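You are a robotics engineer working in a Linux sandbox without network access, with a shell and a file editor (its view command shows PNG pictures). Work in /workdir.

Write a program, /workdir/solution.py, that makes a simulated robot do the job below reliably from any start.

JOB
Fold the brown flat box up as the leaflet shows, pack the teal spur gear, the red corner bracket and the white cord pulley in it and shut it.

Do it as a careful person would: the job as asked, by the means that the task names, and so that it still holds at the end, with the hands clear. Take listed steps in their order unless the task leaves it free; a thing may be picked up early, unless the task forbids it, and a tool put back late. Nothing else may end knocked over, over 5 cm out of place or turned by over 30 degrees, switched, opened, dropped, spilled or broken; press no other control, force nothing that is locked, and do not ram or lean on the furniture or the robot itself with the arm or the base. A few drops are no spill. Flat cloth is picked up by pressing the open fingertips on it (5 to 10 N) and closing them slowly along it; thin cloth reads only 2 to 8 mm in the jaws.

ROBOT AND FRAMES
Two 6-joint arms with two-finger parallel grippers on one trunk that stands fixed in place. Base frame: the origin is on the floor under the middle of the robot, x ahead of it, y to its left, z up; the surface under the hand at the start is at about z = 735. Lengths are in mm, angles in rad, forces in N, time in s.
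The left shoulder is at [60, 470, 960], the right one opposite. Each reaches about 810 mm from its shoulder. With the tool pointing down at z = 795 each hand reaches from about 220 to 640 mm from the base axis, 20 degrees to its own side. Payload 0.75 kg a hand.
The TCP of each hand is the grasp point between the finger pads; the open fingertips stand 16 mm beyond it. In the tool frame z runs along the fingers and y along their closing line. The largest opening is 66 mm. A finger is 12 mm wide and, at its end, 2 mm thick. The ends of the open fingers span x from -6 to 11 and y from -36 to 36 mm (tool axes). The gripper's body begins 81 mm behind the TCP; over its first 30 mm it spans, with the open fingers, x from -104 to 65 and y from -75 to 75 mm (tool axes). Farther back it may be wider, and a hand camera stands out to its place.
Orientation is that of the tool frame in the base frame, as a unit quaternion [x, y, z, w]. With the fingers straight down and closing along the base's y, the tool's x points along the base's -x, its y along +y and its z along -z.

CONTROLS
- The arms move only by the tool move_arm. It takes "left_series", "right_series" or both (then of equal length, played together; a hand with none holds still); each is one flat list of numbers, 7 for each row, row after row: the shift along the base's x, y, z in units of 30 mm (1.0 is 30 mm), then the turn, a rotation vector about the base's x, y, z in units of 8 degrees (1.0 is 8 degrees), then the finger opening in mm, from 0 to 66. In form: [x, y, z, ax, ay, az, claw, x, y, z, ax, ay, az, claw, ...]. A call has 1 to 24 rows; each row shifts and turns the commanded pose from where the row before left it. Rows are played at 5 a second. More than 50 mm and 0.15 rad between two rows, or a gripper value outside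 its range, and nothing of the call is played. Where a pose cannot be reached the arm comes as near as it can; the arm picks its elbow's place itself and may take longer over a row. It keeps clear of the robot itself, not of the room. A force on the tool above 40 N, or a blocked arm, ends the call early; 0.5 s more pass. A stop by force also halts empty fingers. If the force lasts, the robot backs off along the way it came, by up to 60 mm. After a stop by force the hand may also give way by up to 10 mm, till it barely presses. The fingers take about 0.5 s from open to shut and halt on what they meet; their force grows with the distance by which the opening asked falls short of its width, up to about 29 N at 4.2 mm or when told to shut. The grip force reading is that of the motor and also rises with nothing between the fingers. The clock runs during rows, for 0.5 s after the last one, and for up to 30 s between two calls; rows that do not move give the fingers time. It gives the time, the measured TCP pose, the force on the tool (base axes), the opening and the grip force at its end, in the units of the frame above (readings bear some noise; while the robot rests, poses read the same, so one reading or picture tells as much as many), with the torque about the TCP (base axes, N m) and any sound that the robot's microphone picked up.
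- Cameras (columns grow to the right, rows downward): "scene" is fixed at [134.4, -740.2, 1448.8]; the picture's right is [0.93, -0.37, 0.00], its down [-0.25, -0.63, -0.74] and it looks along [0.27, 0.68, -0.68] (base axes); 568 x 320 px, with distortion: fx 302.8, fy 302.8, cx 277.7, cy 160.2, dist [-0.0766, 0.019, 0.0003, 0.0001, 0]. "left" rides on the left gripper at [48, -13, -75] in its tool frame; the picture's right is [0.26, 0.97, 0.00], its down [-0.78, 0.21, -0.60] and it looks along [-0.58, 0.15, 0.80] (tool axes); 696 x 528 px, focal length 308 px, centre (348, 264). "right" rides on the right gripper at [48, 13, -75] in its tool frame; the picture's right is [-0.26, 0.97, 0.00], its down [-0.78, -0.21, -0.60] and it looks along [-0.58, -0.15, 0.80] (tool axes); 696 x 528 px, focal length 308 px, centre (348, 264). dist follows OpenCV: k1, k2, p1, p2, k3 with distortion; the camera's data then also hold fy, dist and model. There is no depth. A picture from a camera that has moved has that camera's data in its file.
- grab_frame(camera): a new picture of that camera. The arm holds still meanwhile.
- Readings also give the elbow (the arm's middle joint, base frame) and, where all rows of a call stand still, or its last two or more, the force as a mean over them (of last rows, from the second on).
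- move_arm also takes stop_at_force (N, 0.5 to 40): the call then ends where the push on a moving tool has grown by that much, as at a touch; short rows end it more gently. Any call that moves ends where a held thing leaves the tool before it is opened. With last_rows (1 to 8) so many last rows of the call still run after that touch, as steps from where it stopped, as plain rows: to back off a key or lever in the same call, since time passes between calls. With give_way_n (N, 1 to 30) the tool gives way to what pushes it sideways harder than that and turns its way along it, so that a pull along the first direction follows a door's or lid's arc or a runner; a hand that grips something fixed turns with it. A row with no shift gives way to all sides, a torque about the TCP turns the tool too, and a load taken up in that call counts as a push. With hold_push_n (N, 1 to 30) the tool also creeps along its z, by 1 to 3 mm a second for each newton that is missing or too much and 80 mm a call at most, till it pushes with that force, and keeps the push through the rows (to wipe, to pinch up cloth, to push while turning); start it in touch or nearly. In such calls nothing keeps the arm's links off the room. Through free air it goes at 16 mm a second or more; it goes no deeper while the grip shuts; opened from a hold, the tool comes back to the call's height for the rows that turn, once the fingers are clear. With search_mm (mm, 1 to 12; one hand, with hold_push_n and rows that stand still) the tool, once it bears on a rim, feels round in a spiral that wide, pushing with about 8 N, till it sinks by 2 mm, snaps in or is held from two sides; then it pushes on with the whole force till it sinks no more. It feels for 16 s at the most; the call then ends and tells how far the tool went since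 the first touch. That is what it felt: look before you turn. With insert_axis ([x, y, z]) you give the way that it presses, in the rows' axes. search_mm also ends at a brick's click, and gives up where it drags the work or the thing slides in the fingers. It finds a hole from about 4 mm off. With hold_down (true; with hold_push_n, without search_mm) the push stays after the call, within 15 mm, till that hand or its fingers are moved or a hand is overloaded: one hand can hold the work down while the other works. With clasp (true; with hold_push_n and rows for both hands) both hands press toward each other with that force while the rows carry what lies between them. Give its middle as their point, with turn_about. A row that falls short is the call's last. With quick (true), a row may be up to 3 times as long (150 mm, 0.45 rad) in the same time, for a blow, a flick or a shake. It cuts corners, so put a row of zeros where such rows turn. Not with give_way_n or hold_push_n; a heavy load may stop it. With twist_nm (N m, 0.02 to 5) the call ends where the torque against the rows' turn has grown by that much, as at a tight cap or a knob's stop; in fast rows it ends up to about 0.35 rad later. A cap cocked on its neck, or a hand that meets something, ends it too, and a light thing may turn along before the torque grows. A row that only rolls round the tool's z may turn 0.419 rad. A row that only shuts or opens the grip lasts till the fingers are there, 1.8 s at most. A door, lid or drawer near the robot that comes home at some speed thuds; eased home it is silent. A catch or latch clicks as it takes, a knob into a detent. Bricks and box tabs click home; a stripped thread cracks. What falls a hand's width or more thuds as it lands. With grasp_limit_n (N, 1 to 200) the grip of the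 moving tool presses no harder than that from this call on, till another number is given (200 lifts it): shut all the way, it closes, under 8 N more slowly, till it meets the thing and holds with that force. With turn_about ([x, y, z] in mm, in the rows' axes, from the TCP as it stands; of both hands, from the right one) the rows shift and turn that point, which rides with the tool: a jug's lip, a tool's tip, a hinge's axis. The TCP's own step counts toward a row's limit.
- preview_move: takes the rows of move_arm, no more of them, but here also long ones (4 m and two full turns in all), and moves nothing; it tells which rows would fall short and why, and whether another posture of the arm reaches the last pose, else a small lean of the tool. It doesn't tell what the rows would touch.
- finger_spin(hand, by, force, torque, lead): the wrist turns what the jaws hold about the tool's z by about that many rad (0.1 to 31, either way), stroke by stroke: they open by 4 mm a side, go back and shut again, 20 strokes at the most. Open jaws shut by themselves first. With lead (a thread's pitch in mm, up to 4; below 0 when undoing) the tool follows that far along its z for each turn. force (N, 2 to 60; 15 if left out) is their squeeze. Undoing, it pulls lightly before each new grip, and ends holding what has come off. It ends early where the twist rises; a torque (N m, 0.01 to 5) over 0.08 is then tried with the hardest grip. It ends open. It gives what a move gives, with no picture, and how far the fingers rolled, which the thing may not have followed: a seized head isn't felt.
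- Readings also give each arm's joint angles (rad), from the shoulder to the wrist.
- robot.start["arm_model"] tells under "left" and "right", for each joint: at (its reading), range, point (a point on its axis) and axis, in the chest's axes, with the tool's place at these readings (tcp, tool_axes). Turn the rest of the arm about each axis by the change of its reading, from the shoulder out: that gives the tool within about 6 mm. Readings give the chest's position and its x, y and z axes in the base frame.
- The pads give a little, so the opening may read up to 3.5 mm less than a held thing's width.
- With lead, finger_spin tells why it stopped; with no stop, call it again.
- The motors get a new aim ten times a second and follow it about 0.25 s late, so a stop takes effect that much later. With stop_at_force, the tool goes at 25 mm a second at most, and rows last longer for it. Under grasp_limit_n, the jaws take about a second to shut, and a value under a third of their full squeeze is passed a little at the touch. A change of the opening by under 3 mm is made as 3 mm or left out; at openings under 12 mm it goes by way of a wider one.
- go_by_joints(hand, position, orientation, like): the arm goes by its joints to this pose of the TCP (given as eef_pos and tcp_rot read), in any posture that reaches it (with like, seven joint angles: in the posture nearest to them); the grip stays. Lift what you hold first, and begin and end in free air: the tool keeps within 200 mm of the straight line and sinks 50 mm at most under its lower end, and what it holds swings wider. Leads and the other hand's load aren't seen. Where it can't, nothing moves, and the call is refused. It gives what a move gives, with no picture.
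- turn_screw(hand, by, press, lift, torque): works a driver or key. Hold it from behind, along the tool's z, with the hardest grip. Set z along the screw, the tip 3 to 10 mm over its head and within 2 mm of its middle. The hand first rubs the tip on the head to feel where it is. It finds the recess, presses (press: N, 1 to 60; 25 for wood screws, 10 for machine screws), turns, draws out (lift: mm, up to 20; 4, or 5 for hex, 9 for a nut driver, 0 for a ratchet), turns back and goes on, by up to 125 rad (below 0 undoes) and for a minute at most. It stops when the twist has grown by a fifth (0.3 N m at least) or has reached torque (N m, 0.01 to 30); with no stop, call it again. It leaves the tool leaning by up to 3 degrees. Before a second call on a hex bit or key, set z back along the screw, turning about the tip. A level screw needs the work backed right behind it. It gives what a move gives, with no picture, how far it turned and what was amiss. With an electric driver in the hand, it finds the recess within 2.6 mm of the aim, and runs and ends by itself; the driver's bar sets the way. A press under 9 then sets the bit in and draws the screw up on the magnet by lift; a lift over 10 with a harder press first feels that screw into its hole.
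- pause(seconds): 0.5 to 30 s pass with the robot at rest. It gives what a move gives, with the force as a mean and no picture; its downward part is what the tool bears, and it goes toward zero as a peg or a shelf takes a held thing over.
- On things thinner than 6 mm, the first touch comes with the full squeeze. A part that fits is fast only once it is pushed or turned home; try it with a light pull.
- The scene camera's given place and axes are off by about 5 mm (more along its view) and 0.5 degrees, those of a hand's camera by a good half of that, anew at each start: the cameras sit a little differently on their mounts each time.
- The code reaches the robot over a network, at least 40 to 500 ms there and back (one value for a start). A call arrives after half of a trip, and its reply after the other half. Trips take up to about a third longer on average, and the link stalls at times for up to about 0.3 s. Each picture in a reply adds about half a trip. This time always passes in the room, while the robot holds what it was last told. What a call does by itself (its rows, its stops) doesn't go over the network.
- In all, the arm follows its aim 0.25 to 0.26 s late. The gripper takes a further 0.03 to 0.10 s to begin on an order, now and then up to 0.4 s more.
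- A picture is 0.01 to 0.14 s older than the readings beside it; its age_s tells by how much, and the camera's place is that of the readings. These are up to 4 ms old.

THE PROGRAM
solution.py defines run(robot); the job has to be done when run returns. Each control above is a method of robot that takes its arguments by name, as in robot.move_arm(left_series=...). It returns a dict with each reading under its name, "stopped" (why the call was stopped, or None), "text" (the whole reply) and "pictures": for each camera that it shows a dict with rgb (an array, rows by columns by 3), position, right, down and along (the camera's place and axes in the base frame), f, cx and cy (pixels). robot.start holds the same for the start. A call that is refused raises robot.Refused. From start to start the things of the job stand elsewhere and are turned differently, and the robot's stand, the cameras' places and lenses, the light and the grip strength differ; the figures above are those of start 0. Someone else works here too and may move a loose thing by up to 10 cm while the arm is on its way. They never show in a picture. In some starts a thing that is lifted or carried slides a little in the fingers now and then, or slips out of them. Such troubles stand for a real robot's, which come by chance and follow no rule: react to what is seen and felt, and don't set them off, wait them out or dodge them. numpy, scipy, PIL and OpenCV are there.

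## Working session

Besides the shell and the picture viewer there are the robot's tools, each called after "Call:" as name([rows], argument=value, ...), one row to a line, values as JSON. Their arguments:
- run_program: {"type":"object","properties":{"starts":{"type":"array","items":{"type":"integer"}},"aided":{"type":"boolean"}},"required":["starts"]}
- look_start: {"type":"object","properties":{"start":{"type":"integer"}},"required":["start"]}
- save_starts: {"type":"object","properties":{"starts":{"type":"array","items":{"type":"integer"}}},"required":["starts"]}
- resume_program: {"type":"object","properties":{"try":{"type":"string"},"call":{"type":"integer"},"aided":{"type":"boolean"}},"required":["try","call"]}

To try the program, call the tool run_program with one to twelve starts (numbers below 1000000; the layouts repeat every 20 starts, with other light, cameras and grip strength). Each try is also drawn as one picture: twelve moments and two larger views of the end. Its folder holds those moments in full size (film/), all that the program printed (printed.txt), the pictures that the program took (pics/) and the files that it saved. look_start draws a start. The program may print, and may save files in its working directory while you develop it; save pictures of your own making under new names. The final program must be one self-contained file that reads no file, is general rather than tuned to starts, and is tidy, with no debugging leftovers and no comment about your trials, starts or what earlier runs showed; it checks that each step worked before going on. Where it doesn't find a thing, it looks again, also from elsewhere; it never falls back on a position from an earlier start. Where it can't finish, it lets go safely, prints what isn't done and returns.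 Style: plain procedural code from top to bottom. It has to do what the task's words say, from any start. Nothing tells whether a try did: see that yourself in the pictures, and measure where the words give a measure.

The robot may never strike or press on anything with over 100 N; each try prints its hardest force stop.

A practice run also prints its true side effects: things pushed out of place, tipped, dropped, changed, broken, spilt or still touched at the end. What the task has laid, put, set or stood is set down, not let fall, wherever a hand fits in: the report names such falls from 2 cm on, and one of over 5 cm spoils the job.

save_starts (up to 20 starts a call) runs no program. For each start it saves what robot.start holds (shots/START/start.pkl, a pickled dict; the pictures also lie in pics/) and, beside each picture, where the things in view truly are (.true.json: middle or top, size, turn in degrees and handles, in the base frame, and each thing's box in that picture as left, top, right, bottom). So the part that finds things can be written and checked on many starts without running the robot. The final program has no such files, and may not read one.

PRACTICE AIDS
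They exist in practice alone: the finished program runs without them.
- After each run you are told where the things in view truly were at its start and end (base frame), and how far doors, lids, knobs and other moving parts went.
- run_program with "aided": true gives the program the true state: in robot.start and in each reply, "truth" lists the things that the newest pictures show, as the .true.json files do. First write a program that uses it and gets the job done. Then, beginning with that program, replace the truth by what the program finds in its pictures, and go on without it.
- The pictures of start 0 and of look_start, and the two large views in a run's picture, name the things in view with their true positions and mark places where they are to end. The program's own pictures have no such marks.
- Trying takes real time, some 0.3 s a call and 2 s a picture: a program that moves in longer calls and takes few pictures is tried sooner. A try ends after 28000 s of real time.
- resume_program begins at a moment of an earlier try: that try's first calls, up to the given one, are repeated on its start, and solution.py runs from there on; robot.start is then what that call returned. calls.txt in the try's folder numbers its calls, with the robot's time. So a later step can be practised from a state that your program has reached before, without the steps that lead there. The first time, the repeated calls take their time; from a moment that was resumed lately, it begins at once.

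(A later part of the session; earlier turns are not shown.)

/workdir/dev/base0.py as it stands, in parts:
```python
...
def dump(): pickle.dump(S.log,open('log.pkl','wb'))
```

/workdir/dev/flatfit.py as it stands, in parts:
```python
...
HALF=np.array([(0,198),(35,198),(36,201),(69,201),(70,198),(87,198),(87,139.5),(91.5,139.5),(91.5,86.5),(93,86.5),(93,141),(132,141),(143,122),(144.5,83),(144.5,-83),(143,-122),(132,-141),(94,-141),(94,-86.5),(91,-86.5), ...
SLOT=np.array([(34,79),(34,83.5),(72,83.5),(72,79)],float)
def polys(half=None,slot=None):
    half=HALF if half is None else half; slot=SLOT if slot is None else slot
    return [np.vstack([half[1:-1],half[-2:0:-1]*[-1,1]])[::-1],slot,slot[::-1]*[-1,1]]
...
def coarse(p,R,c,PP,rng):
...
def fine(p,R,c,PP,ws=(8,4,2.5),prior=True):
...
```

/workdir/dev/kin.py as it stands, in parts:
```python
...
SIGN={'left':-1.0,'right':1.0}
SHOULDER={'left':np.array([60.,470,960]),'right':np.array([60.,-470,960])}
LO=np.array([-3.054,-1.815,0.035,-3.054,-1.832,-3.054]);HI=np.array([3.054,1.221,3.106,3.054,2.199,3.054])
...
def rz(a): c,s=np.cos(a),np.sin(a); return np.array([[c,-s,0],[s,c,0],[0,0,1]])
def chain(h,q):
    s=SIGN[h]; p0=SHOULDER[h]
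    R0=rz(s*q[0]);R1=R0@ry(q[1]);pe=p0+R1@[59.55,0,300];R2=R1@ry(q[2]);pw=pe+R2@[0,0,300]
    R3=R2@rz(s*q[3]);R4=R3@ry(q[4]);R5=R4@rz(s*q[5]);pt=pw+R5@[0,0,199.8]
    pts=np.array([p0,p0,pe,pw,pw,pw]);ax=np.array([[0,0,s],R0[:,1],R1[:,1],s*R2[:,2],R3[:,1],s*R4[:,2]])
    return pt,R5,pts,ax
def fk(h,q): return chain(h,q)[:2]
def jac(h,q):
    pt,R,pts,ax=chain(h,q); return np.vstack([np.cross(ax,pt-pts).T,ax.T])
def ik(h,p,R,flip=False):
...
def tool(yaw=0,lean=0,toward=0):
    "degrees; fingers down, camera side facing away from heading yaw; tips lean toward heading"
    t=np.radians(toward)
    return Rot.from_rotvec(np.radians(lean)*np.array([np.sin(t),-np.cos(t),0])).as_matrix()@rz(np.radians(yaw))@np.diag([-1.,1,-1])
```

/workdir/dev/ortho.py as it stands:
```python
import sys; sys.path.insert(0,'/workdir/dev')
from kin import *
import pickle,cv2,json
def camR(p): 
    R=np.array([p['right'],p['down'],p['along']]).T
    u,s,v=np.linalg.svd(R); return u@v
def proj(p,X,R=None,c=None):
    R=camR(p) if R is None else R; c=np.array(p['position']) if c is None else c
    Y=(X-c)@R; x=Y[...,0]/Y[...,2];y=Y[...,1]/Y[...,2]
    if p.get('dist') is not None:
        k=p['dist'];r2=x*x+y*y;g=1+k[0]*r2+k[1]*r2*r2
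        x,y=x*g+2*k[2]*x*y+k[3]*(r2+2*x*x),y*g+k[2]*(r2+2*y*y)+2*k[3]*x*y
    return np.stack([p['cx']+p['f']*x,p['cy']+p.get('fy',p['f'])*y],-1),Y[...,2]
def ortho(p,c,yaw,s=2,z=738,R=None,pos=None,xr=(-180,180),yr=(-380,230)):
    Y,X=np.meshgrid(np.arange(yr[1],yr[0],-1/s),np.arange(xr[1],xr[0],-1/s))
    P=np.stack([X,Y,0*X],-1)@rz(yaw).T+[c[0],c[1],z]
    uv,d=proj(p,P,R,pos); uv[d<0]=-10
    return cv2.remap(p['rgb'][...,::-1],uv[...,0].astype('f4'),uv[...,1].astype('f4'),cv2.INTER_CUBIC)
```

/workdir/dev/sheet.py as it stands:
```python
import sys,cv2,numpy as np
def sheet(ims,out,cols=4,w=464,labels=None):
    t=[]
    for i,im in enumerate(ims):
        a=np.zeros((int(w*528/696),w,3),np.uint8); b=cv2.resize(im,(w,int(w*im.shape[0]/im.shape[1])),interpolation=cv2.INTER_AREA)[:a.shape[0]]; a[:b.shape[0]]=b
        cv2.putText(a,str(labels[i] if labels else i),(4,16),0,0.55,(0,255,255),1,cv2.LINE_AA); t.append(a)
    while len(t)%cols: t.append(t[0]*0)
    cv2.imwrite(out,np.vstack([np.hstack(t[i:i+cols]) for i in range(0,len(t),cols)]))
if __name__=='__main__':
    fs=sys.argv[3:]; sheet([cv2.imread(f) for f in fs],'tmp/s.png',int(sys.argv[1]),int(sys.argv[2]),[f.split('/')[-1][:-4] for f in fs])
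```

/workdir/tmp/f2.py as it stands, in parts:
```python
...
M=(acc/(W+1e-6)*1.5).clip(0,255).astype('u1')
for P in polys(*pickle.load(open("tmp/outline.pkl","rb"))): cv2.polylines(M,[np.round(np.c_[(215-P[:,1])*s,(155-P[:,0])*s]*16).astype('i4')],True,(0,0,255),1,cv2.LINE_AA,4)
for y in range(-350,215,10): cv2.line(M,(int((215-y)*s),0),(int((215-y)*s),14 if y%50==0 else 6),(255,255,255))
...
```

View /workdir/tmp/a.png

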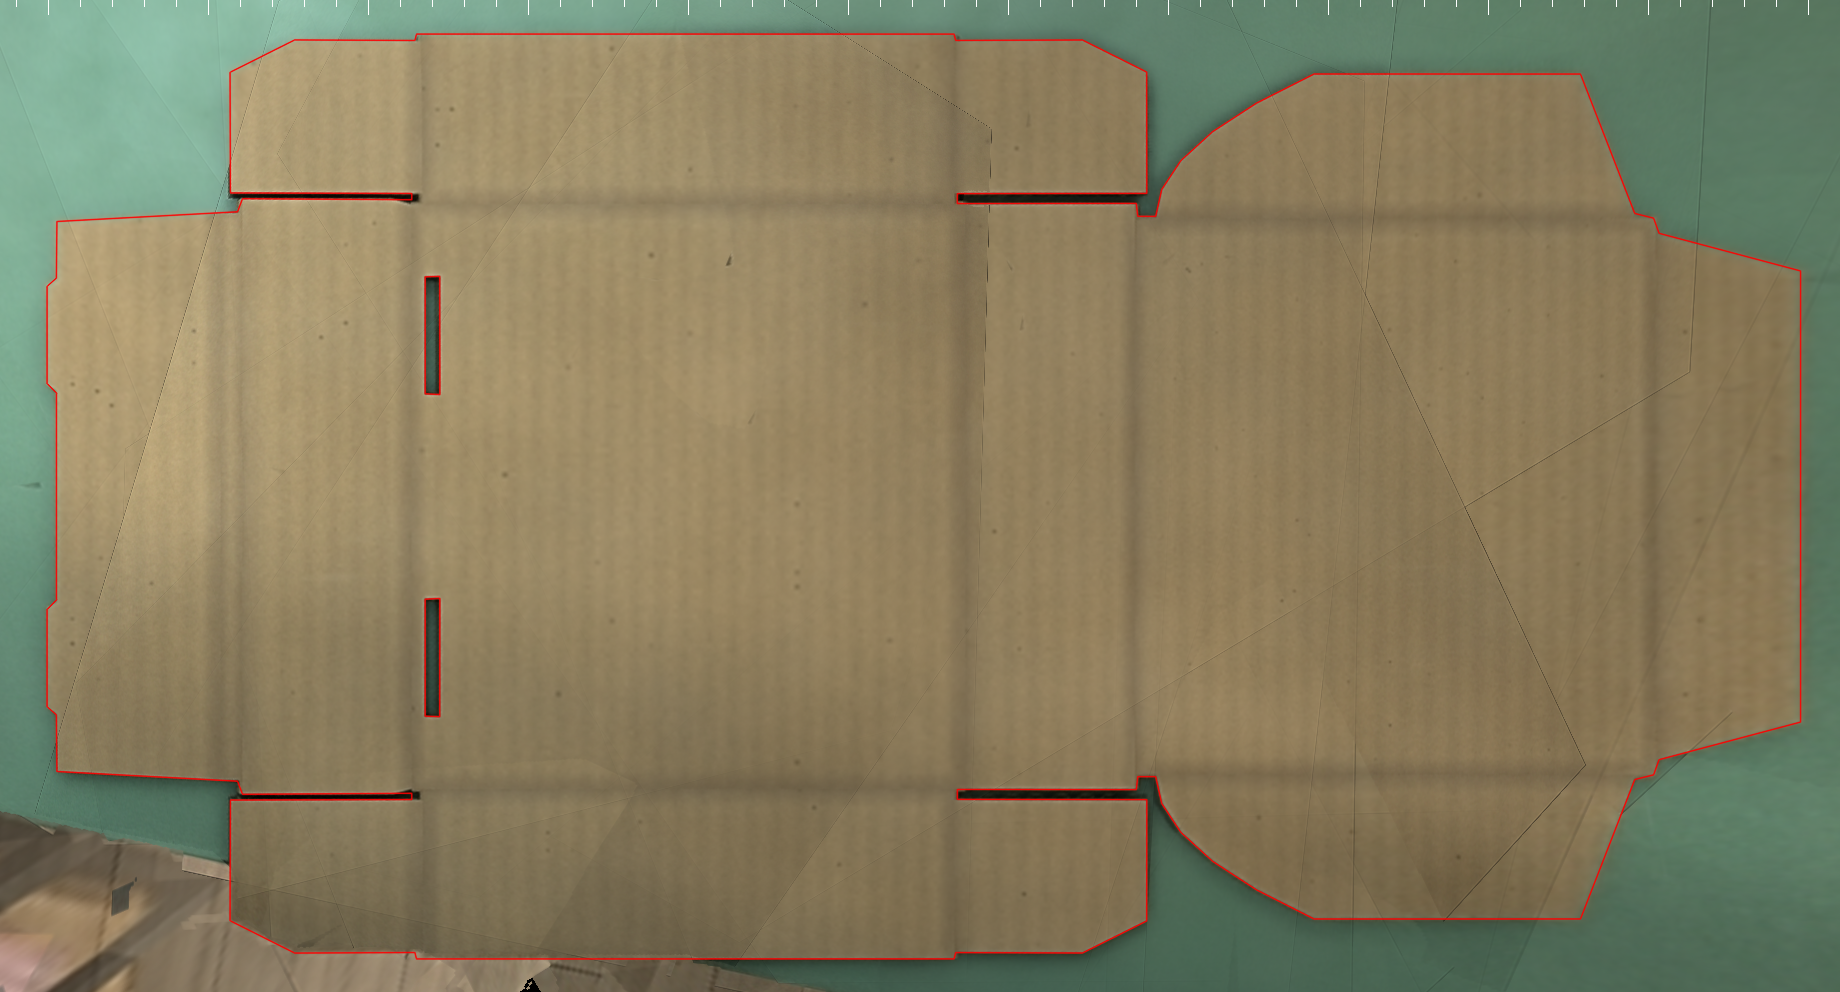

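```bash
cd /workdir; python3 - <<'E'
import re,pickle
H,SL=pickle.load(open('tmp/outline.pkl','rb'))
s=open('dev/flatfit.py').read()
s=re.sub(r'HALF=np.array\(.*\n','HALF=np.array(%s)\n'%H.round(1).tolist(),s);s=re.sub(r'SLOT=np.array\(.*\n','SLOT=np.array(%s)\n'%SL.round(1).tolist(),s)
open('dev/flatfit.py','w').write(s)
E
cat > tmp/f4.py <<'E'
import sys; sys.path.insert(0,'/workdir/dev')
from flatfit import *
np.set_printoptions(precision=2,suppress=True,linewidth=170)
L=pickle.load(open('runs/004_start10/log.pkl','rb'))
sh=[l for l in L if l['kind']=='shot']
B=rz(np.radians(12));b=np.array([340,-31,738.]);rng=np.random.default_rng(0);PP=polys()
out=[]
for l in sh:
    p=l['pic'];R0=B.T@camR(p);c0=B.T@(p['position']-b);h=l['cam']
    dR=Rot.from_rotvec(np.radians({'right':[-4,0.5,1],'left':[0,1.5,-2]}[h])).as_matrix()
    R,c=coarse(p,B.T@dR@B@R0,c0+B.T@[6,5,-2],PP,rng);R,c,st=fine(p,R,c,PP,ws=(8,4,2.5,2))
    if st['n']<140: print('skip',h,st['n']);continue
    out.append(dict(h=h,R=B@R,c=B@c+b,st=st,r=l['r'],cmd=l['cmd'][h],p={k:v for k,v in p.items() if k!='rgb'}))
pickle.dump(out,open('tmp/cal10.pkl','wb'))
E
python3 tmp/f4.py
cat > tmp/f5.py <<'E'
import sys; sys.path.insert(0,'/workdir/dev')
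from flatfit import *
np.set_printoptions(precision=2,suppress=True,linewidth=170)
D=pickle.load(open('tmp/cal10.pkl','rb'))
for h in ('right','left'):
    print(h)
    for d in D:
        if d['h']!=h: continue
        q=np.array(d['r'][h+'_joint angles'])[[0,1,3,4,5,6]];pt,Rt=fk(h,q);p=d['p']
        m=Rt.T@(p['position']-pt);M=Rt.T@camR(p)
        Rtrue=d['R']@M.T;ptrue=d['c']-Rtrue@m
        qt=ik(h,ptrue,Rtrue)
        print(q,'dq',np.degrees(qt-q) if qt is not None else None,'dp',(ptrue-pt).round(1),'sd',np.sqrt(np.diag(d['st']['cov']))[3:].max().round(4)*100)
E
python3 tmp/f5.py
```

```text
skip right 35
skip left 54
skip left 88
skip left 43
skip left 75
skip left 38
skip left 104
right
[ 0.87  0.5   1.66 -0.26  1.   -1.44] dq [ 0.23  2.73 -3.24 -1.69  4.   -0.58] dp [ 4.7 -2.2 -5.4] sd 0.18
[ 0.94  0.47  1.6  -0.09  1.11 -0.02] dq [-0.96  3.18 -4.18 -2.03  4.6  -1.56] dp [13.5 -6.3 -4.7] sd 0.49
[0.95 0.87 0.56 0.36 1.89 0.56] dq [ -0.74   6.59 -10.88  -1.67   8.27   0.19] dp [ 11.4 -10.6  -9.3] sd 0.35000000000000003
[0.91 0.37 1.7  0.57 1.02 0.78] dq [-1.15  2.41 -2.01 -2.12  4.15 -1.4 ] dp [  5.  -10.9 -11.3] sd 0.21
[ 0.9   0.24  1.64  0.16  1.22 -1.13] dq [ 0.15  3.23 -3.64 -1.82  4.03 -0.4 ] dp [ 5.2 -0.1 -6.5] sd 0.43
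[ 1.03  0.36  1.34 -0.09  1.43 -1.47] dq [ 0.28  2.84 -3.05 -1.77  3.77 -0.45] dp [ 3.7 -1.6 -6.4] sd 0.45999999999999996
[ 1.25  0.46  1.58 -0.52  1.21 -0.35] dq [-1.06  2.91 -3.46 -2.09  3.48 -1.86] dp [16.3 -2.4 -2. ] sd 0.2
[ 1.19  0.6   1.38 -0.19  0.99  0.68] dq [-1.51  2.41 -3.28 -1.56  4.33 -2.41] dp [17.8 -9.4 -5.9] sd 0.21
[ 0.85  1.07  0.62  0.02  1.63 -0.25] dq [ -0.42  10.33 -19.12  -2.19  12.35  -1.08] dp [ 9.6 -6.6 -5.4] sd 0.52
[ 0.84  0.91  0.87 -0.02  1.82 -1.08] dq [ 0.21  4.45 -6.89 -1.99  5.97 -0.51] dp [ 4.4 -2.1 -3.1] sd 0.2
[ 0.95  0.79  1.12  0.3   1.43 -1.26] dq [ 0.3   3.62 -5.65 -1.9   5.54  0.35] dp [ 2.9 -1.5 -5.1] sd 0.58
[0.71 0.74 0.97 0.29 1.59 0.13] dq [-0.4   4.51 -6.78 -2.13  6.04 -0.35] dp [ 8.7 -7.2 -7.6] sd 0.59
[ 1.    0.55  1.71 -0.35  0.81  0.24] dq [-1.23  2.74 -4.11 -1.58  4.62 -2.3 ] dp [16.7 -6.5 -3.3] sd 0.54
[ 1.03 -0.    2.11 -0.17  0.67 -0.82] dq [-0.57  3.21 -3.22 -1.22  3.49 -1.61] dp [ 9.8  0.3 -7.1] sd 0.24
[ 1.03  0.73  1.22  0.06  1.42 -0.78] dq [-0.19  3.56 -5.06 -2.1   5.16 -0.65] dp [ 8.2 -3.4 -5.2] sd 0.27999999999999997
[ 1.13  0.81  1.11 -0.08  1.4  -0.29] dq [-0.75  3.81 -5.65 -2.22  5.45 -1.5 ] dp [13.6 -5.2 -5. ] sd 0.19
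[0.89 0.63 1.42 0.02 1.13 0.07] dq [-0.89  3.29 -4.68 -2.13  5.04 -1.36] dp [12.4 -7.5 -5.9] sd 0.8099999999999999
[ 0.64  1.01  0.9   0.57  1.55 -1.52] dq [ 0.77  4.37 -8.29 -1.59  6.59  2.35] dp [-0.7  1.9 -1.7] sd 0.29
[ 0.73  0.6   1.32  0.01  1.31 -1.17] dq [ 0.34  3.5  -4.91 -1.78  4.92 -0.31] dp [ 4.4 -0.4 -5.2] sd 0.21
[ 1.05  0.36  1.59 -0.19  0.95 -0.  ] dq [-1.11  3.13 -4.19 -1.41  4.45 -2.12] dp [15.3 -4.2 -5.6] sd 0.42
[0.9  0.38 1.32 0.21 1.35 0.41] dq [-0.99  3.13 -3.63 -1.99  4.47 -1.44] dp [11.7 -8.5 -8.9] sd 0.43
left
[ 1.26  0.97  0.56 -0.36  1.59  0.05] dq [-0.86 -1.02  1.9   2.09  0.41 -3.34] dp [-0.5  7.5 -2. ] sd 0.38999999999999996
[ 0.98  0.4   1.79  0.21  0.6  -1.52] dq [-1.54 -0.23  0.3   2.12  1.03 -4.21] dp [ 4.7  7.5 -0. ] sd 0.16
[ 1.19  1.    0.52 -0.21  1.82 -0.38] dq [-0.99 -0.89  1.47  1.96  0.64 -3.7 ] dp [0.1 6.9 1. ] sd 0.2
[ 0.92  0.59  1.36  0.15  0.94 -1.73] dq [-1.43 -0.11  0.04  2.04  1.08 -4.07] dp [4.2 6.7 0.8] sd 0.16999999999999998
[ 1.    0.76  1.26  0.51  1.07 -0.53] dq [-1.18 -0.42  0.58  2.    1.18 -3.82] dp [2.4 5.1 3.9] sd 0.31
[ 1.02  0.41  1.83 -0.03  0.68 -0.85] dq [-1.33 -0.38  0.46  1.92  1.04 -3.85] dp [2.2 8.2 0. ] sd 0.13
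[ 1.29  0.62  1.21 -0.47  1.22  0.48] dq [-0.77 -0.41  0.77  2.07  0.95 -3.36] dp [-0.9  8.4 -3.4] sd 0.25
[ 0.93  0.46  1.1   0.01  1.64 -1.65] dq [-1.38  0.12 -0.49  1.86  1.37 -4.18] dp [2.2 5.3 2. ] sd 0.41000000000000003
[ 0.69  0.41  1.8   0.98  0.75 -1.14] dq [-1.25 -0.28  0.37  1.88  1.2  -3.66] dp [3.3 4.4 3.8] sd 0.2
[1.13 0.62 0.9  0.01 1.63 0.19] dq [-0.93 -0.38  0.41  2.13  1.2  -3.68] dp [-1.6  5.5  1.6] sd 0.54
[ 0.74  0.55  1.6   0.69  0.88 -1.84] dq [-1.47 -0.03  0.02  1.89  1.22 -3.94] dp [5.1 5.1 3. ] sd 0.15
[ 1.26  0.95  0.74 -0.39  1.72 -0.01] dq [-0.88 -0.57  0.95  2.05  0.89 -3.52] dp [-1.   7.1 -0.6] sd 0.19
[ 1.02  0.61  1.07  0.03  1.62 -1.19] dq [-1.28 -0.11 -0.07  1.84  1.28 -4.08] dp [1.7 5.6 2.3] sd 0.27999999999999997
[ 1.    0.74  1.29 -0.01  1.15  1.25] dq [-0.86  0.12 -0.53  2.28  1.47 -3.62] dp [-1.   2.1  1.7] sd 0.27
[ 1.1   0.63  1.29 -0.03  1.35  1.34] dq [-0.83  0.23 -0.64  2.26  1.49 -3.52] dp [-1.7  1.6  1.6] sd 0.31
[0.97 0.74 1.15 0.25 1.41 0.7 ] dq [-0.93 -0.09 -0.27  2.26  1.51 -3.58] dp [-0.9  2.   4.8] sd 0.15
```

```bash
cd /workdir; cat > dev/calib_off.py <<'E'
from flatfit import *
np.set_printoptions(precision=2,suppress=True,linewidth=170)
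def gtorque(h,q):
    pt,R,pts,ax=chain(h,q)
    ms=[(0.8,0.65*pts[2]+0.35*pts[1],1),(0.7,0.5*(pts[2]+pts[3]),2),(0.9,pts[3]+R@[8,0,95],5)]
    return np.array([sum(np.cross(c-pts[j],[0,0,-9.81*m])@ax[j] for m,c,k in ms if j<=k) for j in range(6)])/1000
def model(h,d,P):
    q=np.array(d['r'][h+'_joint angles'])[[0,1,3,4,5,6]];pt,Rt=fk(h,q);p=d['p']
    m=Rt.T@(p['position']-pt);M=Rt.T@camR(p)
    g=gtorque(h,q)
    W=np.r_[d['r'][h+'_wrist_force'],np.array(d['r'][h+'_ft_torque'])*1000];tau=jac(h,q).T@W/1000
    dq=np.radians(P['off']+P['g']*g+P['sg']*np.tanh(g/0.1)+P['tau']*tau+P['gain']*(q-[0.9,0.5,1.3,0,1.2,0]))
    p2,R2=fk(h,q+dq)
    _,_,pts,_=chain(h,q)
    p2=p2+P['len'][0]*(pts[2]-pts[1])/306+P['len'][1]*(pts[3]-pts[2])/300
    Rb=Rot.from_rotvec(np.radians(P['base'][3:])).as_matrix();p2=SHOULDER[h]+Rb@(p2-SHOULDER[h])+P['base'][:3];R2=Rb@R2
    return R2@M@Rot.from_rotvec(np.radians(P['cam'][3:])).as_matrix(),p2+R2@(m+P['cam'][:3]),p2,R2
SZ=dict(off=6,cam=6,g=6,sg=6,tau=6,base=6,len=2,gain=6)
SD=dict(off=[3]*6,cam=[2]*3+[0.4]*3,g=[1]*6,sg=[1]*6,tau=[1]*6,base=[4]*3+[1]*3,len=[3]*2,gain=[1]*6)
def fit(h,D,names,show=True):
    def unpack(x):
        P={k:np.zeros(n) for k,n in SZ.items()};i=0
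        for k in names: P[k]=x[i:i+SZ[k]];i+=SZ[k]
        return P
    def err(x):
        P=unpack(x);E=[]
        for d in D:
            R,c,_,_=model(h,d,P);E.append(np.r_[np.degrees(Rot.from_matrix(R@d['R'].T).as_rotvec()),c-d['c']])
        return np.array(E)
    def res(x): return np.r_[(err(x)/([0.12]*3+[0.5]*3)).ravel(),x/np.concatenate([SD[k] for k in names])]
    s=least_squares(res,np.zeros(sum(SZ[k] for k in names)),loss='soft_l1',f_scale=2)
    E=err(s.x);P=unpack(s.x)
    if show: print(h,names,'rms',E.std(0),'cost %.0f'%s.cost);print('    ',*[f'{k} {P[k]}' for k in names])
    return P,E
if __name__=='__main__':
  D=pickle.load(open(sys.argv[1],'rb'))
  for h in ('right','left'):
    Dh=[d for d in D if d['h']==h]
    for names in (['off','cam'],['off','cam','g'],['off','cam','base'],['off','cam','g','base'],['off','cam','g','sg'],['off','cam','g','tau'],['off','cam','g','len'],['off','cam','gain']): fit(h,Dh,names)
E
python3 dev/calib_off.py tmp/cal10.pkl
```

```text
right ['off', 'cam'] rms [0.23 0.14 0.16 0.79 2.37 1.79] cost 282
     off [-0.37  1.55 -2.01 -1.92  4.06 -0.99] cam [-7.35 -5.31  2.45  0.01 -0.13  0.02]
right ['off', 'cam', 'g'] rms [0.29 0.13 0.1  0.81 2.47 0.66] cost 227
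     off [-0.39  2.95 -3.25 -1.88  3.88 -1.02] cam [-7.2  -5.18  1.53 -0.04 -0.18 -0.02] g [ 0.   -0.16  0.38 -0.42 -0.97 -2.14]
right ['off', 'cam', 'base'] rms [0.04 0.05 0.05 0.33 0.28 0.23] cost 26
     off [ 0.43  0.11 -0.01 -1.55  3.46 -0.26] cam [-6.88 -4.37  5.13 -0.1  -0.14 -0.03] base [11.2   1.8   1.47 -0.32 -0.1   0.05]
right ['off', 'cam', 'g', 'base'] rms [0.04 0.04 0.05 0.32 0.26 0.19] cost 25
     off [ 0.43  0.49 -0.26 -1.54  3.4  -0.25] cam [-6.87 -4.4   5.08 -0.09 -0.15 -0.03] g [-0.   -0.02  0.06  0.07 -0.13 -0.51] base [11.06  1.48  1.95 -0.25 -0.15  0.05]
right ['off', 'cam', 'g', 'sg'] rms [0.26 0.12 0.1  0.71 2.54 0.66] cost 218
     off [-0.4   2.6  -3.12 -1.83  3.99 -1.08] cam [-7.13 -5.18  2.16 -0.01 -0.21 -0.04] g [-0.   -0.16  0.4  -0.18 -0.63 -0.1 ] sg [ 0.    0.27 -0.31  0.03 -0.07 -1.18]
right ['off', 'cam', 'g', 'tau'] rms [0.27 0.12 0.11 0.82 2.43 0.68] cost 225
     off [-0.38  2.99 -3.13 -1.86  3.85 -1.  ] cam [-7.22 -5.22  1.46 -0.02 -0.17 -0.01] g [ 0.   -0.17  0.35 -0.37 -0.94 -1.93] tau [ 0.03  0.02 -0.    0.22  0.01  0.22]
right ['off', 'cam', 'g', 'len'] rms [0.18 0.14 0.06 1.   1.29 0.7 ] cost 137
     off [-0.34  1.75 -1.58 -1.85  3.39 -0.95] cam [-6.75 -5.19  7.57 -0.06 -0.22 -0.08] g [-0.   -0.16  0.37  0.05 -1.45 -0.71] len [6.9  2.12]
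right ['off', 'cam', 'gain'] rms [0.28 0.12 0.2  0.88 1.77 0.85] cost 210
     off [-0.31  1.91 -2.01 -1.91  3.73 -0.93] cam [-6.94 -5.02 -0.06 -0.02 -0.15 -0.02] gain [-0.99 -0.57  0.28  0.35  0.59 -0.02]
left ['off', 'cam'] rms [0.04 0.06 0.05 0.29 0.29 0.3 ] cost 15
     off [-1.09  0.26 -0.27  2.11  1.04 -3.71] cam [ 2.78 -1.08 -2.48  0.17  0.    0.11]
left ['off', 'cam', 'g'] rms [0.05 0.05 0.04 0.31 0.28 0.29] cost 15
     off [-1.09  0.23 -0.37  2.11  1.03 -3.72] cam [ 2.79 -1.08 -2.56  0.17 -0.    0.1 ] g [-0.    0.01  0.03 -0.14  0.   -0.12]
left ['off', 'cam', 'base'] rms [0.02 0.02 0.03 0.15 0.11 0.11] cost 5
     off [-0.72  0.28 -0.06  2.29  0.98 -3.5 ] cam [ 2.7  -1.19 -2.37  0.2   0.    0.09] base [ 2.89  1.09 -0.4  -0.07 -0.25  0.08]
left ['off', 'cam', 'g', 'base'] rms [0.02 0.01 0.03 0.15 0.11 0.11] cost 5
     off [-0.72  0.25 -0.1   2.29  0.98 -3.5 ] cam [ 2.68 -1.19 -2.43  0.19 -0.    0.09] g [-0.   -0.    0.01 -0.06 -0.05  0.01] base [ 2.88  1.13 -0.43 -0.02 -0.22  0.08]
left ['off', 'cam', 'g', 'sg'] rms [0.04 0.05 0.04 0.31 0.28 0.28] cost 15
     off [-1.09  0.2  -0.32  2.11  1.03 -3.71] cam [ 2.8  -1.08 -2.55  0.17 -0.    0.1 ] g [ 0.    0.01  0.03 -0.18  0.1  -0.01] sg [-0.    0.02 -0.04  0.01 -0.02 -0.05]
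left ['off', 'cam', 'g', 'tau'] rms [0.05 0.04 0.04 0.26 0.27 0.25] cost 13
     off [-1.1   0.32 -0.32  2.1   1.04 -3.72] cam [ 2.79 -1.05 -2.41  0.17 -0.    0.1 ] g [-0.   -0.01  0.02 -0.2   0.04 -0.02] tau [-0.03  0.01  0.    0.07  0.   -0.02]
left ['off', 'cam', 'g', 'len'] rms [0.04 0.04 0.04 0.28 0.3  0.27] cost 14
     off [-1.09  0.56 -0.38  2.11  1.02 -3.72] cam [ 2.75 -1.11 -2.67  0.17 -0.    0.11] g [ 0.   -0.02  0.   -0.15 -0.06 -0.11] len [ 0.29 -0.67]
left ['off', 'cam', 'gain'] rms [0.06 0.04 0.04 0.24 0.31 0.26] cost 13
     off [-1.12  0.23 -0.24  2.1   1.05 -3.71] cam [ 2.73 -1.05 -2.26  0.19 -0.    0.1 ] gain [ 0.17 -0.02 -0.05  0.12 -0.09  0.02]
```

```bash
cd /workdir
cat > tmp/f6.py <<'E'
import sys; sys.path.insert(0,'/workdir/dev')
from calib_off import *
np.set_printoptions(precision=3,suppress=True,linewidth=170)
L=pickle.load(open('runs/004_start10/log.pkl','rb'))
for h in ('right','left'):
    D=[l for l in L if l['kind']=='shot' and l['cam']==h]
    def parts(x):
        E=[];T=[];G=[]
        for d in D:
            q=np.array(d['r'][h+'_joint angles'])[[0,1,3,4,5,6]]
            W=np.r_[d['r'][h+'_mean force'],np.array(d['r'][h+'_ft_torque'])*1000];T.append(jac(h,q).T@W/1000);G.append(gtorque(h,q))
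            E.append(ik(h,d['cmd'][h][0]+x[:3],d['cmd'][h][1]@Rot.from_rotvec(x[3:6]).as_matrix())-q)
        return np.array(E),np.array(T),np.array(G)
    def res(x):
        E,T,G=parts(x);return np.r_[(E-T*x[6:12]-G*x[12:18]-x[18:24]).ravel()*1000,x[:3]/3,x[3:6]*50,x[12:18]*20,x[18:]*100]
    s=least_squares(res,np.zeros(24));x=s.x;E,T,G=parts(x)
    print(h,x[:6],'kp',-1/x[6:12],'g',x[12:18],'off',x[18:],'res',s.fun[:6*len(D)].reshape(-1,6).std(0))
    if h=='right': print(np.c_[E*1000,T].round(2))
E
python3 tmp/f6.py
```

```text
right [ 4.544  0.708  8.835 -0.019 -0.017  0.001] kp [   567.396   -254.248    390.972   -468.262 -11092.285     19.525] g [ 0.     0.001  0.021 -0.013 -0.035  0.074] off [-0.006 -0.026 -0.071  0.001 -0.012 -0.   ] res [ 3.806 11.82   9.905  3.257  5.994  4.081]
[[ -1.83   0.93 -20.37  -2.4   -5.29  -4.31  -0.43   0.46   2.7    0.18   1.74   0.08]
 [ -3.36 -26.05 -14.45  -1.56  -8.09   4.72  -0.34   2.03   0.72  -0.19  -0.27  -0.12]
 [ -2.55  -9.54  -9.17   2.39  -6.8    1.42   0.94   1.36   3.06  -0.13   3.14  -0.11]
 [-12.47 -19.11 -10.14   6.36   0.53  -3.63  -0.74   0.39  -2.33   0.25  -1.79  -0.06]
 [ -3.11 -26.14   3.68  -0.93  -7.38  -7.1   -0.35   0.11  -2.79   0.17  -2.05   0.11]
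 [ -1.69  -5.99 -11.    -2.33  -6.    -0.77  -0.28   0.86   3.27   0.01   2.1   -0.1 ]
 [ -0.45  -2.68  -2.27  -6.73  -3.36  10.77  -0.1   -1.28  -0.98  -0.35  -0.04  -0.11]
 [ -9.44 -10.8   -8.77   5.62  -9.91   8.82  -0.38   0.46   2.87  -0.1    2.05  -0.16]
 [ -6.43  -5.15 -21.21  -0.09   2.21  -5.34  -0.11   1.68   3.57  -0.08   3.28   0.12]
 [ -2.84 -29.39  -8.2   -0.05   4.95  -5.46  -0.05  -0.72  -3.87   0.03  -3.56   0.12]
 [ -2.52 -36.39   4.25   1.4   -4.42  -5.19  -0.95  -0.36  -3.63   0.09  -3.03   0.11]
 [ -8.22 -23.19   1.71   1.41  -6.89   1.37   0.49   1.5    2.81  -0.2    1.82  -0.11]
 [  0.85 -25.73  20.79  -4.77 -22.38  -4.71  -0.28   0.56   1.76  -0.     1.77   0.11]
 [ -4.06 -34.28  14.8   -1.81 -17.25   9.86   0.36   0.38  -2.73  -0.22  -1.8   -0.07]
 [-15.68 -23.82   8.45   7.87 -11.08 -13.44   0.53   0.14  -2.25   0.12  -1.4    0.08]
 [ -8.22  -1.46 -15.05   5.48  -2.21   7.15   0.15   0.78   3.    -0.18   2.05  -0.08]
 [ -3.68 -11.07  -4.61   0.24  -6.78   8.76  -0.39   1.03   3.53  -0.01   2.55  -0.11]
 [ -8.51 -33.82  12.6    1.77 -14.43   7.89  -0.01   0.19  -2.78  -0.14  -2.24  -0.15]
 [ -8.31 -10.8   -7.27   5.01   0.65  -4.22   1.65   0.95   3.19  -0.29   2.77   0.08]
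 [ -6.62 -37.17  15.28   0.73 -13.06   1.83  -0.38  -0.16  -3.28  -0.16  -2.48  -0.12]
 [ -4.88 -36.7   19.92  -4.55 -25.55  13.61   0.2    0.17  -2.85  -0.17  -1.95  -0.09]
 [ -7.83 -17.23  11.37   9.01 -20.7    4.63   0.76   1.07   3.41  -0.17   2.18  -0.15]]
left [-1.678 -0.233  6.153  0.008 -0.016 -0.001] kp [  352.663  -327.575   341.17   -416.749 -2862.797    27.993] g [ 0.     0.003 -0.011 -0.017 -0.022  0.057] off [ 0.003 -0.044  0.024  0.     0.001 -0.   ] res [ 2.774 11.276  8.491  3.808  5.054  6.085]
```

```bash
cd /workdir; cat > tmp/f7.py <<'E'
import sys; sys.path.insert(0,'/workdir/dev')
from calib_off import *
D=pickle.load(open('tmp/cal10.pkl','rb'));out={}
for h in ('right','left'):
    Dh=[d for d in D if d['h']==h];P,E=fit(h,Dh,['off','cam','base'],False)
    ms=[];Ms=[]
    for d in Dh:
        q=np.array(d['r'][h+'_joint angles'])[[0,1,3,4,5,6]];pt,Rt=fk(h,q);p=d['p'];ms.append(Rt.T@(p['position']-pt));Ms.append(Rt.T@camR(p))
    print(np.mean(ms,0),np.std(ms,0),np.degrees(np.std(Rot.from_matrix(np.array(Ms)@Ms[0].T).as_rotvec(),0)))
    out[h]=np.r_[P['off'],P['base'],P['cam']].round(3).tolist()
print(out);pickle.dump(out,open('tmp/P10.pkl','wb'))
E
python3 tmp/f7.py
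cat > dev/base1.py <<'E'
import pickle,time
class St: pass
S=St()
HANDS=('left','right')
def rv(v): return Rot.from_rotvec(v).as_matrix()
def lg(R): return Rot.from_matrix(R).as_rotvec()
def say(*a):
    with open('dbg.txt','a') as f: print(*[np.round(x,1).tolist() if isinstance(x,np.ndarray) else (round(x,2) if isinstance(x,float) else x) for x in a],file=f)
def meas(h): return np.array(S.r[h+'_eef_pos']),Rot.from_quat(S.r[h+'_tcp_rot']).as_matrix()
def joints(h): return np.array(S.r[h+'_joint angles'])[[0,1,3,4,5,6]]
def to_true(h,p,R):
    c=S.cal[h];q=ik(h,p,R)
    p,R=fk(h,q+np.radians(c[:6]));Rb=rv(np.radians(c[9:12]))
    return SHOULDER[h]+Rb@(p-SHOULDER[h])+c[6:9]+Rb@R@S.shift[h],Rb@R
def to_read(h,p,R):
    c=S.cal[h];Rb=rv(np.radians(c[9:12]));p=p-R@S.shift[h]
    q=ik(h,SHOULDER[h]+Rb.T@(p-c[6:9]-SHOULDER[h]),Rb.T@R)
    if q is None: raise RuntimeError(f'unreachable {h} {p}')
    q=q-np.radians(c[:6])
    if (q<LO).any() or (q>HI).any() or q[2]<0.25: say('LIMIT',h,q)
    return fk(h,q)
def true(h): return to_true(h,*meas(h))
def init(robot,cal):
    S.robot=robot;S.r=robot.start;S.cmd={h:meas(h) for h in HANDS};S.grip={h:float(S.r[h+'_opening']) if S.r[h+'_opening']>3 else 0. for h in HANDS};S.log=[]
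    S.grip={h:min(66,S.grip[h]) for h in HANDS}
    S.cal={h:np.array(cal[h]) for h in HANDS};S.shift={h:np.zeros(3) for h in HANDS}
    S.bias={h:np.zeros(6) for h in HANDS};S.aim={h:true(h) for h in HANDS}
def rec(kind,**k):
    S.log.append(dict(kind=kind,cmd=dict(S.cmd),aim=dict(S.aim),true={h:true(h) for h in HANDS},r={a:b for a,b in S.r.items() if a not in('pictures','arm_model')},**k))
def between(a,b,n):
    w=lg(b[1]@a[1].T);return [(a[0]+(b[0]-a[0])*t,rv(w*t)@a[1]) for t in np.arange(1,n+1)/n]
def play(paths,hold=0,**opts):
    rows={}
    for h,path in paths.items():
        rows[h]=[]
        for t in path+[path[-1]]*hold:
            if len(t)>2: S.grip[h]=t[2]
            p,R=to_read(h,t[0],t[1]);p=p+S.bias[h][:3];R=rv(S.bias[h][3:])@R
            rows[h].append(list((p-S.cmd[h][0])/30)+list(lg(R@S.cmd[h][1].T)/np.radians(8))+[S.grip[h]]);S.cmd[h]=(p,R)
        S.aim[h]=tuple(path[-1][:2]);n=len(rows[h])
    for i in range(0,n,24):
        S.r=S.robot.move_arm(**{h+'_series':[float(x) for r in rows[h][i:i+24] for x in r] for h in rows},**opts)
        extra=[l for l in S.r['text'].split('\n') if not l.startswith(('left_','right_','chest','time_s','right joints','left joints'))]
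        if extra or S.r['stopped']: say('  !',S.r['stopped'],extra)
        if S.r['stopped']:
            for h in rows:
                p,R=meas(h);S.cmd[h]=(p+S.bias[h][:3],rv(S.bias[h][3:])@R);S.aim[h]=true(h)
            break
    rec('go')
    return S.r['stopped']
def go(step=25,ang=0.1,hold=0,opts={},**T):
    n=1
    for h,t in T.items():
        n=max(n,int(np.ceil(np.linalg.norm(t[0]-S.aim[h][0])/step)),int(np.ceil(np.linalg.norm(lg(t[1]@S.aim[h][1].T))/ang)))
    return play({h:[x+tuple(t[2:]) for x in between(S.aim[h],(np.array(t[0],float),t[1]),n)] for h,t in T.items()},hold,**opts)
def err(h):
    p,R=true(h);return np.r_[S.aim[h][0]-p,lg(S.aim[h][1]@R.T)]
def settle(*hs,tol=1.0,n=4,gain=0.8):
    for i in range(n):
        E={h:err(h) for h in hs}
        if all(np.linalg.norm(e[:3])<tol and np.linalg.norm(e[3:])<0.02 for e in E.values()): break
        for h in hs: S.bias[h]+=gain*E[h]
        play({h:[S.aim[h]] for h in hs})
def shot(c):
    r=S.robot.grab_frame(camera=c); rec('shot',cam=c,pic=r['pictures'][c],truth=r.get('truth'));S.truth=r.get('truth'); return r['pictures'][c]
def dump(): pickle.dump(S.log,open('log.pkl','wb'))
E
python3 -c "
import pickle;print('CAL=',pickle.load(open('tmp/P10.pkl','rb')))" > dev/cal10.py
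cat > dev/e2.py <<'E'
def frame(z,x):
    z=np.array(z,float);z/=np.linalg.norm(z);x=np.array(x,float);x-=z*(x@z);x/=np.linalg.norm(x);return np.array([x,np.cross(z,x),z]).T
def run(robot):
  init(robot,CAL)
  try:
    go(left=([300,330,980.],tool(0)),right=([300,-400,980.],tool(0)))
    for h in HANDS:
        sg=SIGN[h]
        go(**{h:([330,-30-sg*40,850],tool(60*sg,15,60*sg))})
        for g in (66,50,34,18,0):
            go(hold=3,**{h:S.aim[h]+(g,)});shot(h)
        p0=np.array([350,-30-sg*20,790.]);R=tool(60*sg,25,60*sg)
        go(**{h:(p0,R)});say(h,'e',err(h)*[1,1,1,57,57,57])
        for k in range(4): settle(h,tol=0,n=1);say(' settle',err(h)*[1,1,1,57,57,57])
        for ax in range(3):
            for d in (20,0,-20,0,5,0):
                go(step=10,**{h:(p0+np.eye(3)[ax]*d,R)});say(ax,d,err(h)*[1,1,1,57,57,57],S.r[h+'_wrist_force'])
        go(**{h:([300,-sg*350,980.],tool(0),66)})
    go(left=([420,90,850],frame([0.25,-1,-0.25],[-1,0,0]),20))
    for k,(pr,Rr) in enumerate([([400,30,1000],tool(60,20,70))]):
        go(right=(pr,Rr))
        for a in (0,45,90,135,180):
            R=frame([0.25,-1,-0.25],[-1,0,0])@rz(np.radians(a))
            go(left=([420,90,850],R));shot('right');shot('scene')
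  finally: dump()
E
cat dev/kin.py dev/base1.py dev/cal10.py dev/e2.py > solution.py
python3 - <<'E'
import sys; sys.path.insert(0,'/workdir')
from solution import *
for a in (0,45,90,135,180,-90): print(a,ik('left',np.array([420,90,850.]),frame([0.25,-1,-0.25],[-1,0,0])@rz(np.radians(a))))
print(ik('right',np.array([400,30,1000.]),tool(60,20,70)))
E
```

```text
[ 47.87  12.12 -73.66] [0.66 0.4  0.37] [0.05 0.06 0.04]
[ 48.21 -12.86 -75.2 ] [0.31 0.31 0.21] [0.06 0.04 0.06]
{'right': [0.426, 0.106, -0.006, -1.549, 3.458, -0.255, 11.196, 1.804, 1.466, -0.324, -0.097, 0.047, -6.877, -4.374, 5.132, -0.104, -0.142, -0.028], 'left': [-0.722, 0.278, -0.057, 2.288, 0.98, -3.499, 2.886, 1.094, -0.401, -0.074, -0.252, 0.08, 2.699, -1.186, -2.367, 0.196, 0.001, 0.092]}
0 [ 0.54949356  0.64789274  2.01425265  2.21033282  1.01339748 -1.23893199]
45 [ 0.54949356  0.64789274  2.01425265  2.21033282  1.01339748 -2.02433016]
90 [ 0.54949356  0.64789274  2.01425265  2.21033282  1.01339748 -2.80972832]
135 [0.54949356 0.64789274 2.01425265 2.21033282 1.01339748 2.68805882]
180 [0.54949356 0.64789274 2.01425265 2.21033282 1.01339748 1.90266066]
-90 [0.54949356 0.64789274 2.01425265 2.21033282 1.01339748 0.33186433]
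[ 0.94246108  0.71326236  0.72432365  0.09639344  1.36836692 -0.10812208]
```

```bash
cd /workdir; sed -i 's/for a in (0,45,90,135,180):/for a in (45,0,-45,-90,-135,-180):/; s/\[420,90,850\]/[420,90,865]/g; s/\[400,30,1000\]/[400,0,1010]/' dev/e2.py; cat dev/kin.py dev/base1.py dev/cal10.py dev/e2.py > solution.py
```

```text
(no output)
```

Call:
run_program(starts=[10])

```text
start 10: the program ran to its end; ended at 105 s after 91 calls; force stops 0; side effects: none; picture: runs/005_start10/film.png
truly, at the start (base frame, mm): brown flat box middle [340.0, -31.0, 736.0], turned -168.0 degrees; teal spur gear middle [476.0, 249.0, 743.0], turned -40.0 degrees; brown flat box inside top [340.0, -33.0, 738.0], turned -168.0 degrees; red corner bracket middle [373.0, 292.0, 743.0], turned 169.0 degrees; white cord pulley middle [249.0, 208.0, 743.0], turned -43.0 degrees; brown flat box back wall middle [363.0, -142.0, 736.0], turned to -0.0 degrees (shut 90.0, open 0.0); brown flat box right side middle [224.0, -56.0, 736.0], turned to 0.0 degrees (shut 90.0, open 0.0); brown flat box left side middle [455.0, -7.0, 736.0], turned to 0.0 degrees (shut 90.0, open 0.0); brown flat box right back ear middle [248.0, -166.0, 736.0], turned to 0.0 degrees (shut 90.0, open 0.0); brown flat box left back ear middle [479.0, -117.0, 736.0], turned to 0.0 degrees (shut 90.0, open 0.0); brown flat box front wall middle [316.0, 79.0, 736.0], turned to -0.0 degrees (shut 90.0, open 0.0); brown flat box lid middle [386.0, -248.0, 736.0], turned to 0.0 degrees (shut 90.0, open 0.0); brown flat box wall top middle [310.0, 109.0, 736.0], turned to -0.0 degrees (shut 90.0, open 0.0); brown flat box right front ear middle [201.0, 54.0, 736.0], turned to -0.0 degrees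 (shut 90.0, open 0.0); brown flat box left front ear middle [432.0, 103.0, 736.0], turned to -0.0 degrees (shut 90.0, open 0.0); brown flat box right lid wing middle [281.0, -274.0, 736.0], turned to 0.0 degrees (shut 90.0, open 0.0)
truly, at the end (base frame, mm): brown flat box middle [340.0, -31.0, 736.0], turned -168.0 degrees; teal spur gear middle [476.0, 249.0, 743.0], turned -40.0 degrees; brown flat box inside top [340.0, -33.0, 738.0], turned -168.0 degrees; red corner bracket middle [373.0, 292.0, 743.0], turned 169.0 degrees; white cord pulley middle [249.0, 208.0, 743.0], turned -43.0 degrees; brown flat box left front ear middle [432.0, 103.0, 736.0], turned to -0.0 degrees (shut 90.0, open 0.0); brown flat box left side middle [455.0, -7.0, 736.0], turned to 0.0 degrees (shut 90.0, open 0.0); brown flat box front wall middle [316.0, 79.0, 736.0], turned to -0.0 degrees (shut 90.0, open 0.0); brown flat box wall top middle [310.0, 109.0, 736.0], turned to -0.0 degrees (shut 90.0, open 0.0); brown flat box inner wall middle [304.0, 137.0, 736.0], turned to -0.0 degrees (shut 90.0, open 0.0); brown flat box left back ear middle [479.0, -117.0, 736.0], turned to 0.0 degrees (shut 90.0, open 0.0); brown flat box right front ear middle [201.0, 54.0, 736.0], turned to -0.0 degrees (shut 90.0, open 0.0); brown flat box back wall middle [363.0, -142.0, 736.0], turned to -0.0 degrees (shut 90.0, open 0.0); brown flat box right side middle [224.0, -56.0, 736.0], turned to 0.0 degrees (shut 90.0, open 0.0); brown flat box right back ear middle [248.0, -166.0, 736.0], turned to 0.0 degrees (shut 90.0, open 0.0); box leaflet middle [712.0, -68.0, 868.0], turned -90.0 degrees
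truly, parts that move: brown flat box back wall turns from 90 (shut) to 0 (open) degrees: -0 at the start, -0 to -0 on the way, -0 at the end; brown flat box right side turns from 90 (shut) to 0 (open) degrees: 0 at the start, 0 to 0 on the way, 0 at the end; brown flat box left side turns from 90 (shut) to 0 (open) degrees: 0 at the start, 0 to 0 on the way, 0 at the end; brown flat box right back ear turns from 90 (shut) to 0 (open) degrees: 0 at the start, 0 to 0 on the way, 0 at the end; brown flat box left back ear turns from 90 (shut) to 0 (open) degrees: 0 at the start, 0 to 0 on the way, 0 at the end; brown flat box front wall turns from 90 (shut) to 0 (open) degrees: -0 at the start, -0 to -0 on the way, -0 at the end; brown flat box lid turns from 90 (shut) to 0 (open) degrees: 0 at the start, 0 to 0 on the way, 0 at the end; brown flat box wall top turns from 90 (shut) to 0 (open) degrees: -0 at the start, -0 to -0 on the way, -0 at the end
```

```bash
cd /workdir; cat runs/005_start10/dbg.txt | cut -c1-110; python3 dev/sheet.py 4 464 $(ls runs/005_start10/pics/*_right.png | sed -n '2,13p')
```

```text
left e [2.5, -2.9, -2.5, 0.5, -0.3, 0.1]
 settle [2.4, -4.8, 5.2, -0.6, -0.6, 0.5]
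 settle [-0.5, -1.9, 2.8, -0.3, -0.1, 0.1]
 settle [-2.2, -1.4, 1.7, -0.1, 0.1, -0.6]
 settle [-0.8, -0.1, 1.4, 0.2, -0.2, -0.5]
0 20 [2.9, 2.4, 0.2, 0.3, -0.3, -0.2] [-6.6, 9.0, 2.4]
0 0 [0.9, 2.6, 8.1, -0.4, -0.5, 0.1] [6.2, -10.5, -4.8]
0 -20 [0.6, 2.9, 7.5, -0.5, -0.3, -0.1] [5.9, -10.2, -4.3]
0 0 [2.6, 2.8, -2.4, 0.2, -0.0, 0.2] [-5.6, 9.0, 2.3]
0 5 [3.8, 3.4, -2.0, 0.2, -0.0, 0.3] [-6.6, 9.0, 2.0]
0 0 [-1.4, 3.5, -2.2, 0.3, 0.1, 0.3] [0.3, 1.6, 1.6]
1 20 [2.2, 4.2, 7.2, -0.2, -0.4, 0.2] [6.1, -10.0, -5.2]
1 0 [-0.3, -0.1, -2.2, 0.1, 0.1, 0.3] [-6.0, 9.6, 2.3]
1 -20 [-1.0, 0.2, -2.1, 0.1, 0.0, 0.4] [-4.8, 10.2, 2.5]
1 0 [1.8, 4.7, 8.1, -0.4, -0.4, 0.4] [5.5, -10.2, -4.1]
1 5 [1.2, 4.4, 7.1, -0.3, -0.4, 0.2] [5.3, -10.0, -4.3]
1 0 [0.9, -0.7, 6.6, -0.5, -0.4, 0.3] [-2.4, 6.0, -2.0]
2 20 [1.5, -1.1, 14.3, -1.0, -0.7, 0.4] [-1.6, 1.8, -5.4]
2 0 [-1.7, 4.5, -5.3, 0.5, 0.3, 0.4] [-1.1, 2.7, 3.6]
2 -20 [-2.7, 4.8, -6.4, 0.7, 0.4, 0.3] [0.4, 0.0, 2.6]
2 0 [-0.1, 0.9, 10.2, -0.6, -0.2, 0.2] [4.2, -5.4, -5.3]
2 5 [-0.1, 1.0, 9.5, -0.6, -0.3, 0.3] [2.9, -6.5, -5.4]
2 0 [-0.5, 2.0, 4.1, -0.1, -0.2, 0.4] [2.5, -2.9, -1.1]
right e [3.1, -1.2, -6.1, -0.8, -1.3, -0.7]
 settle [-1.4, 1.6, -0.7, -0.3, -0.0, -0.2]
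 settle [-1.9, 3.3, 1.3, 0.4, 0.4, 0.3]
 settle [1.0, 2.0, 1.9, 0.6, 0.1, 0.2]
 settle [4.2, 0.3, 1.7, -0.0, -0.7, -0.2]
0 20 [4.2, -0.2, 1.6, -0.1, -0.8, -0.4] [-5.4, -5.6, 2.7]
0 0 [1.8, 0.1, 9.6, 0.7, -0.9, -0.6] [5.8, 6.9, -4.7]
0 -20 [0.2, 0.5, 8.1, 0.8, -0.6, -0.3] [5.7, 6.6, -5.2]
0 0 [3.6, 0.6, 1.0, 0.0, -0.5, -0.1] [-6.0, -6.6, 1.8]
0 5 [5.2, -0.4, 0.8, -0.0, -0.7, -0.5] [-5.6, -6.2, 2.3]
0 0 [-0.9, -1.7, 0.5, -0.1, -0.3, -0.4] [2.1, 1.3, 0.6]
1 20 [1.7, 1.6, 1.4, 0.1, -0.5, -0.0] [-5.3, -6.6, 3.0]
1 0 [4.2, -1.5, 9.3, 0.6, -0.8, -0.4] [5.1, 7.2, -4.5]
1 -20 [4.9, -2.1, 8.9, 0.0, -1.2, -0.4] [4.1, 7.9, -5.6]
1 0 [2.5, 1.5, 0.3, -0.1, -0.3, -0.2] [-4.2, -7.6, 2.3]
1 5 [0.5, 1.2, 0.1, -0.1, -0.3, -0.1] [-3.3, -7.4, 1.8]
1 0 [2.0, -3.5, 1.4, -0.2, -0.5, -0.2] [1.9, 4.7, -0.2]
2 20 [4.2, 0.3, 11.6, 0.9, -0.9, -0.5] [1.8, 2.3, -4.6]
2 0 [1.9, -4.1, -2.6, -0.6, -0.3, -0.1] [-1.4, 1.2, 3.6]
2 -20 [2.5, -4.4, -2.9, -0.7, -0.5, -0.2] [-0.4, 0.8, 4.2]
2 0 [3.9, -1.4, 9.7, 0.5, -0.7, -0.6] [5.3, 6.7, -4.6]
2 5 [3.6, -0.7, 10.3, 0.5, -0.7, -0.6] [4.5, 4.6, -5.3]
2 0 [2.8, -2.1, 4.4, 0.1, -0.6, -0.4] [2.0, 2.8, -1.6]
```

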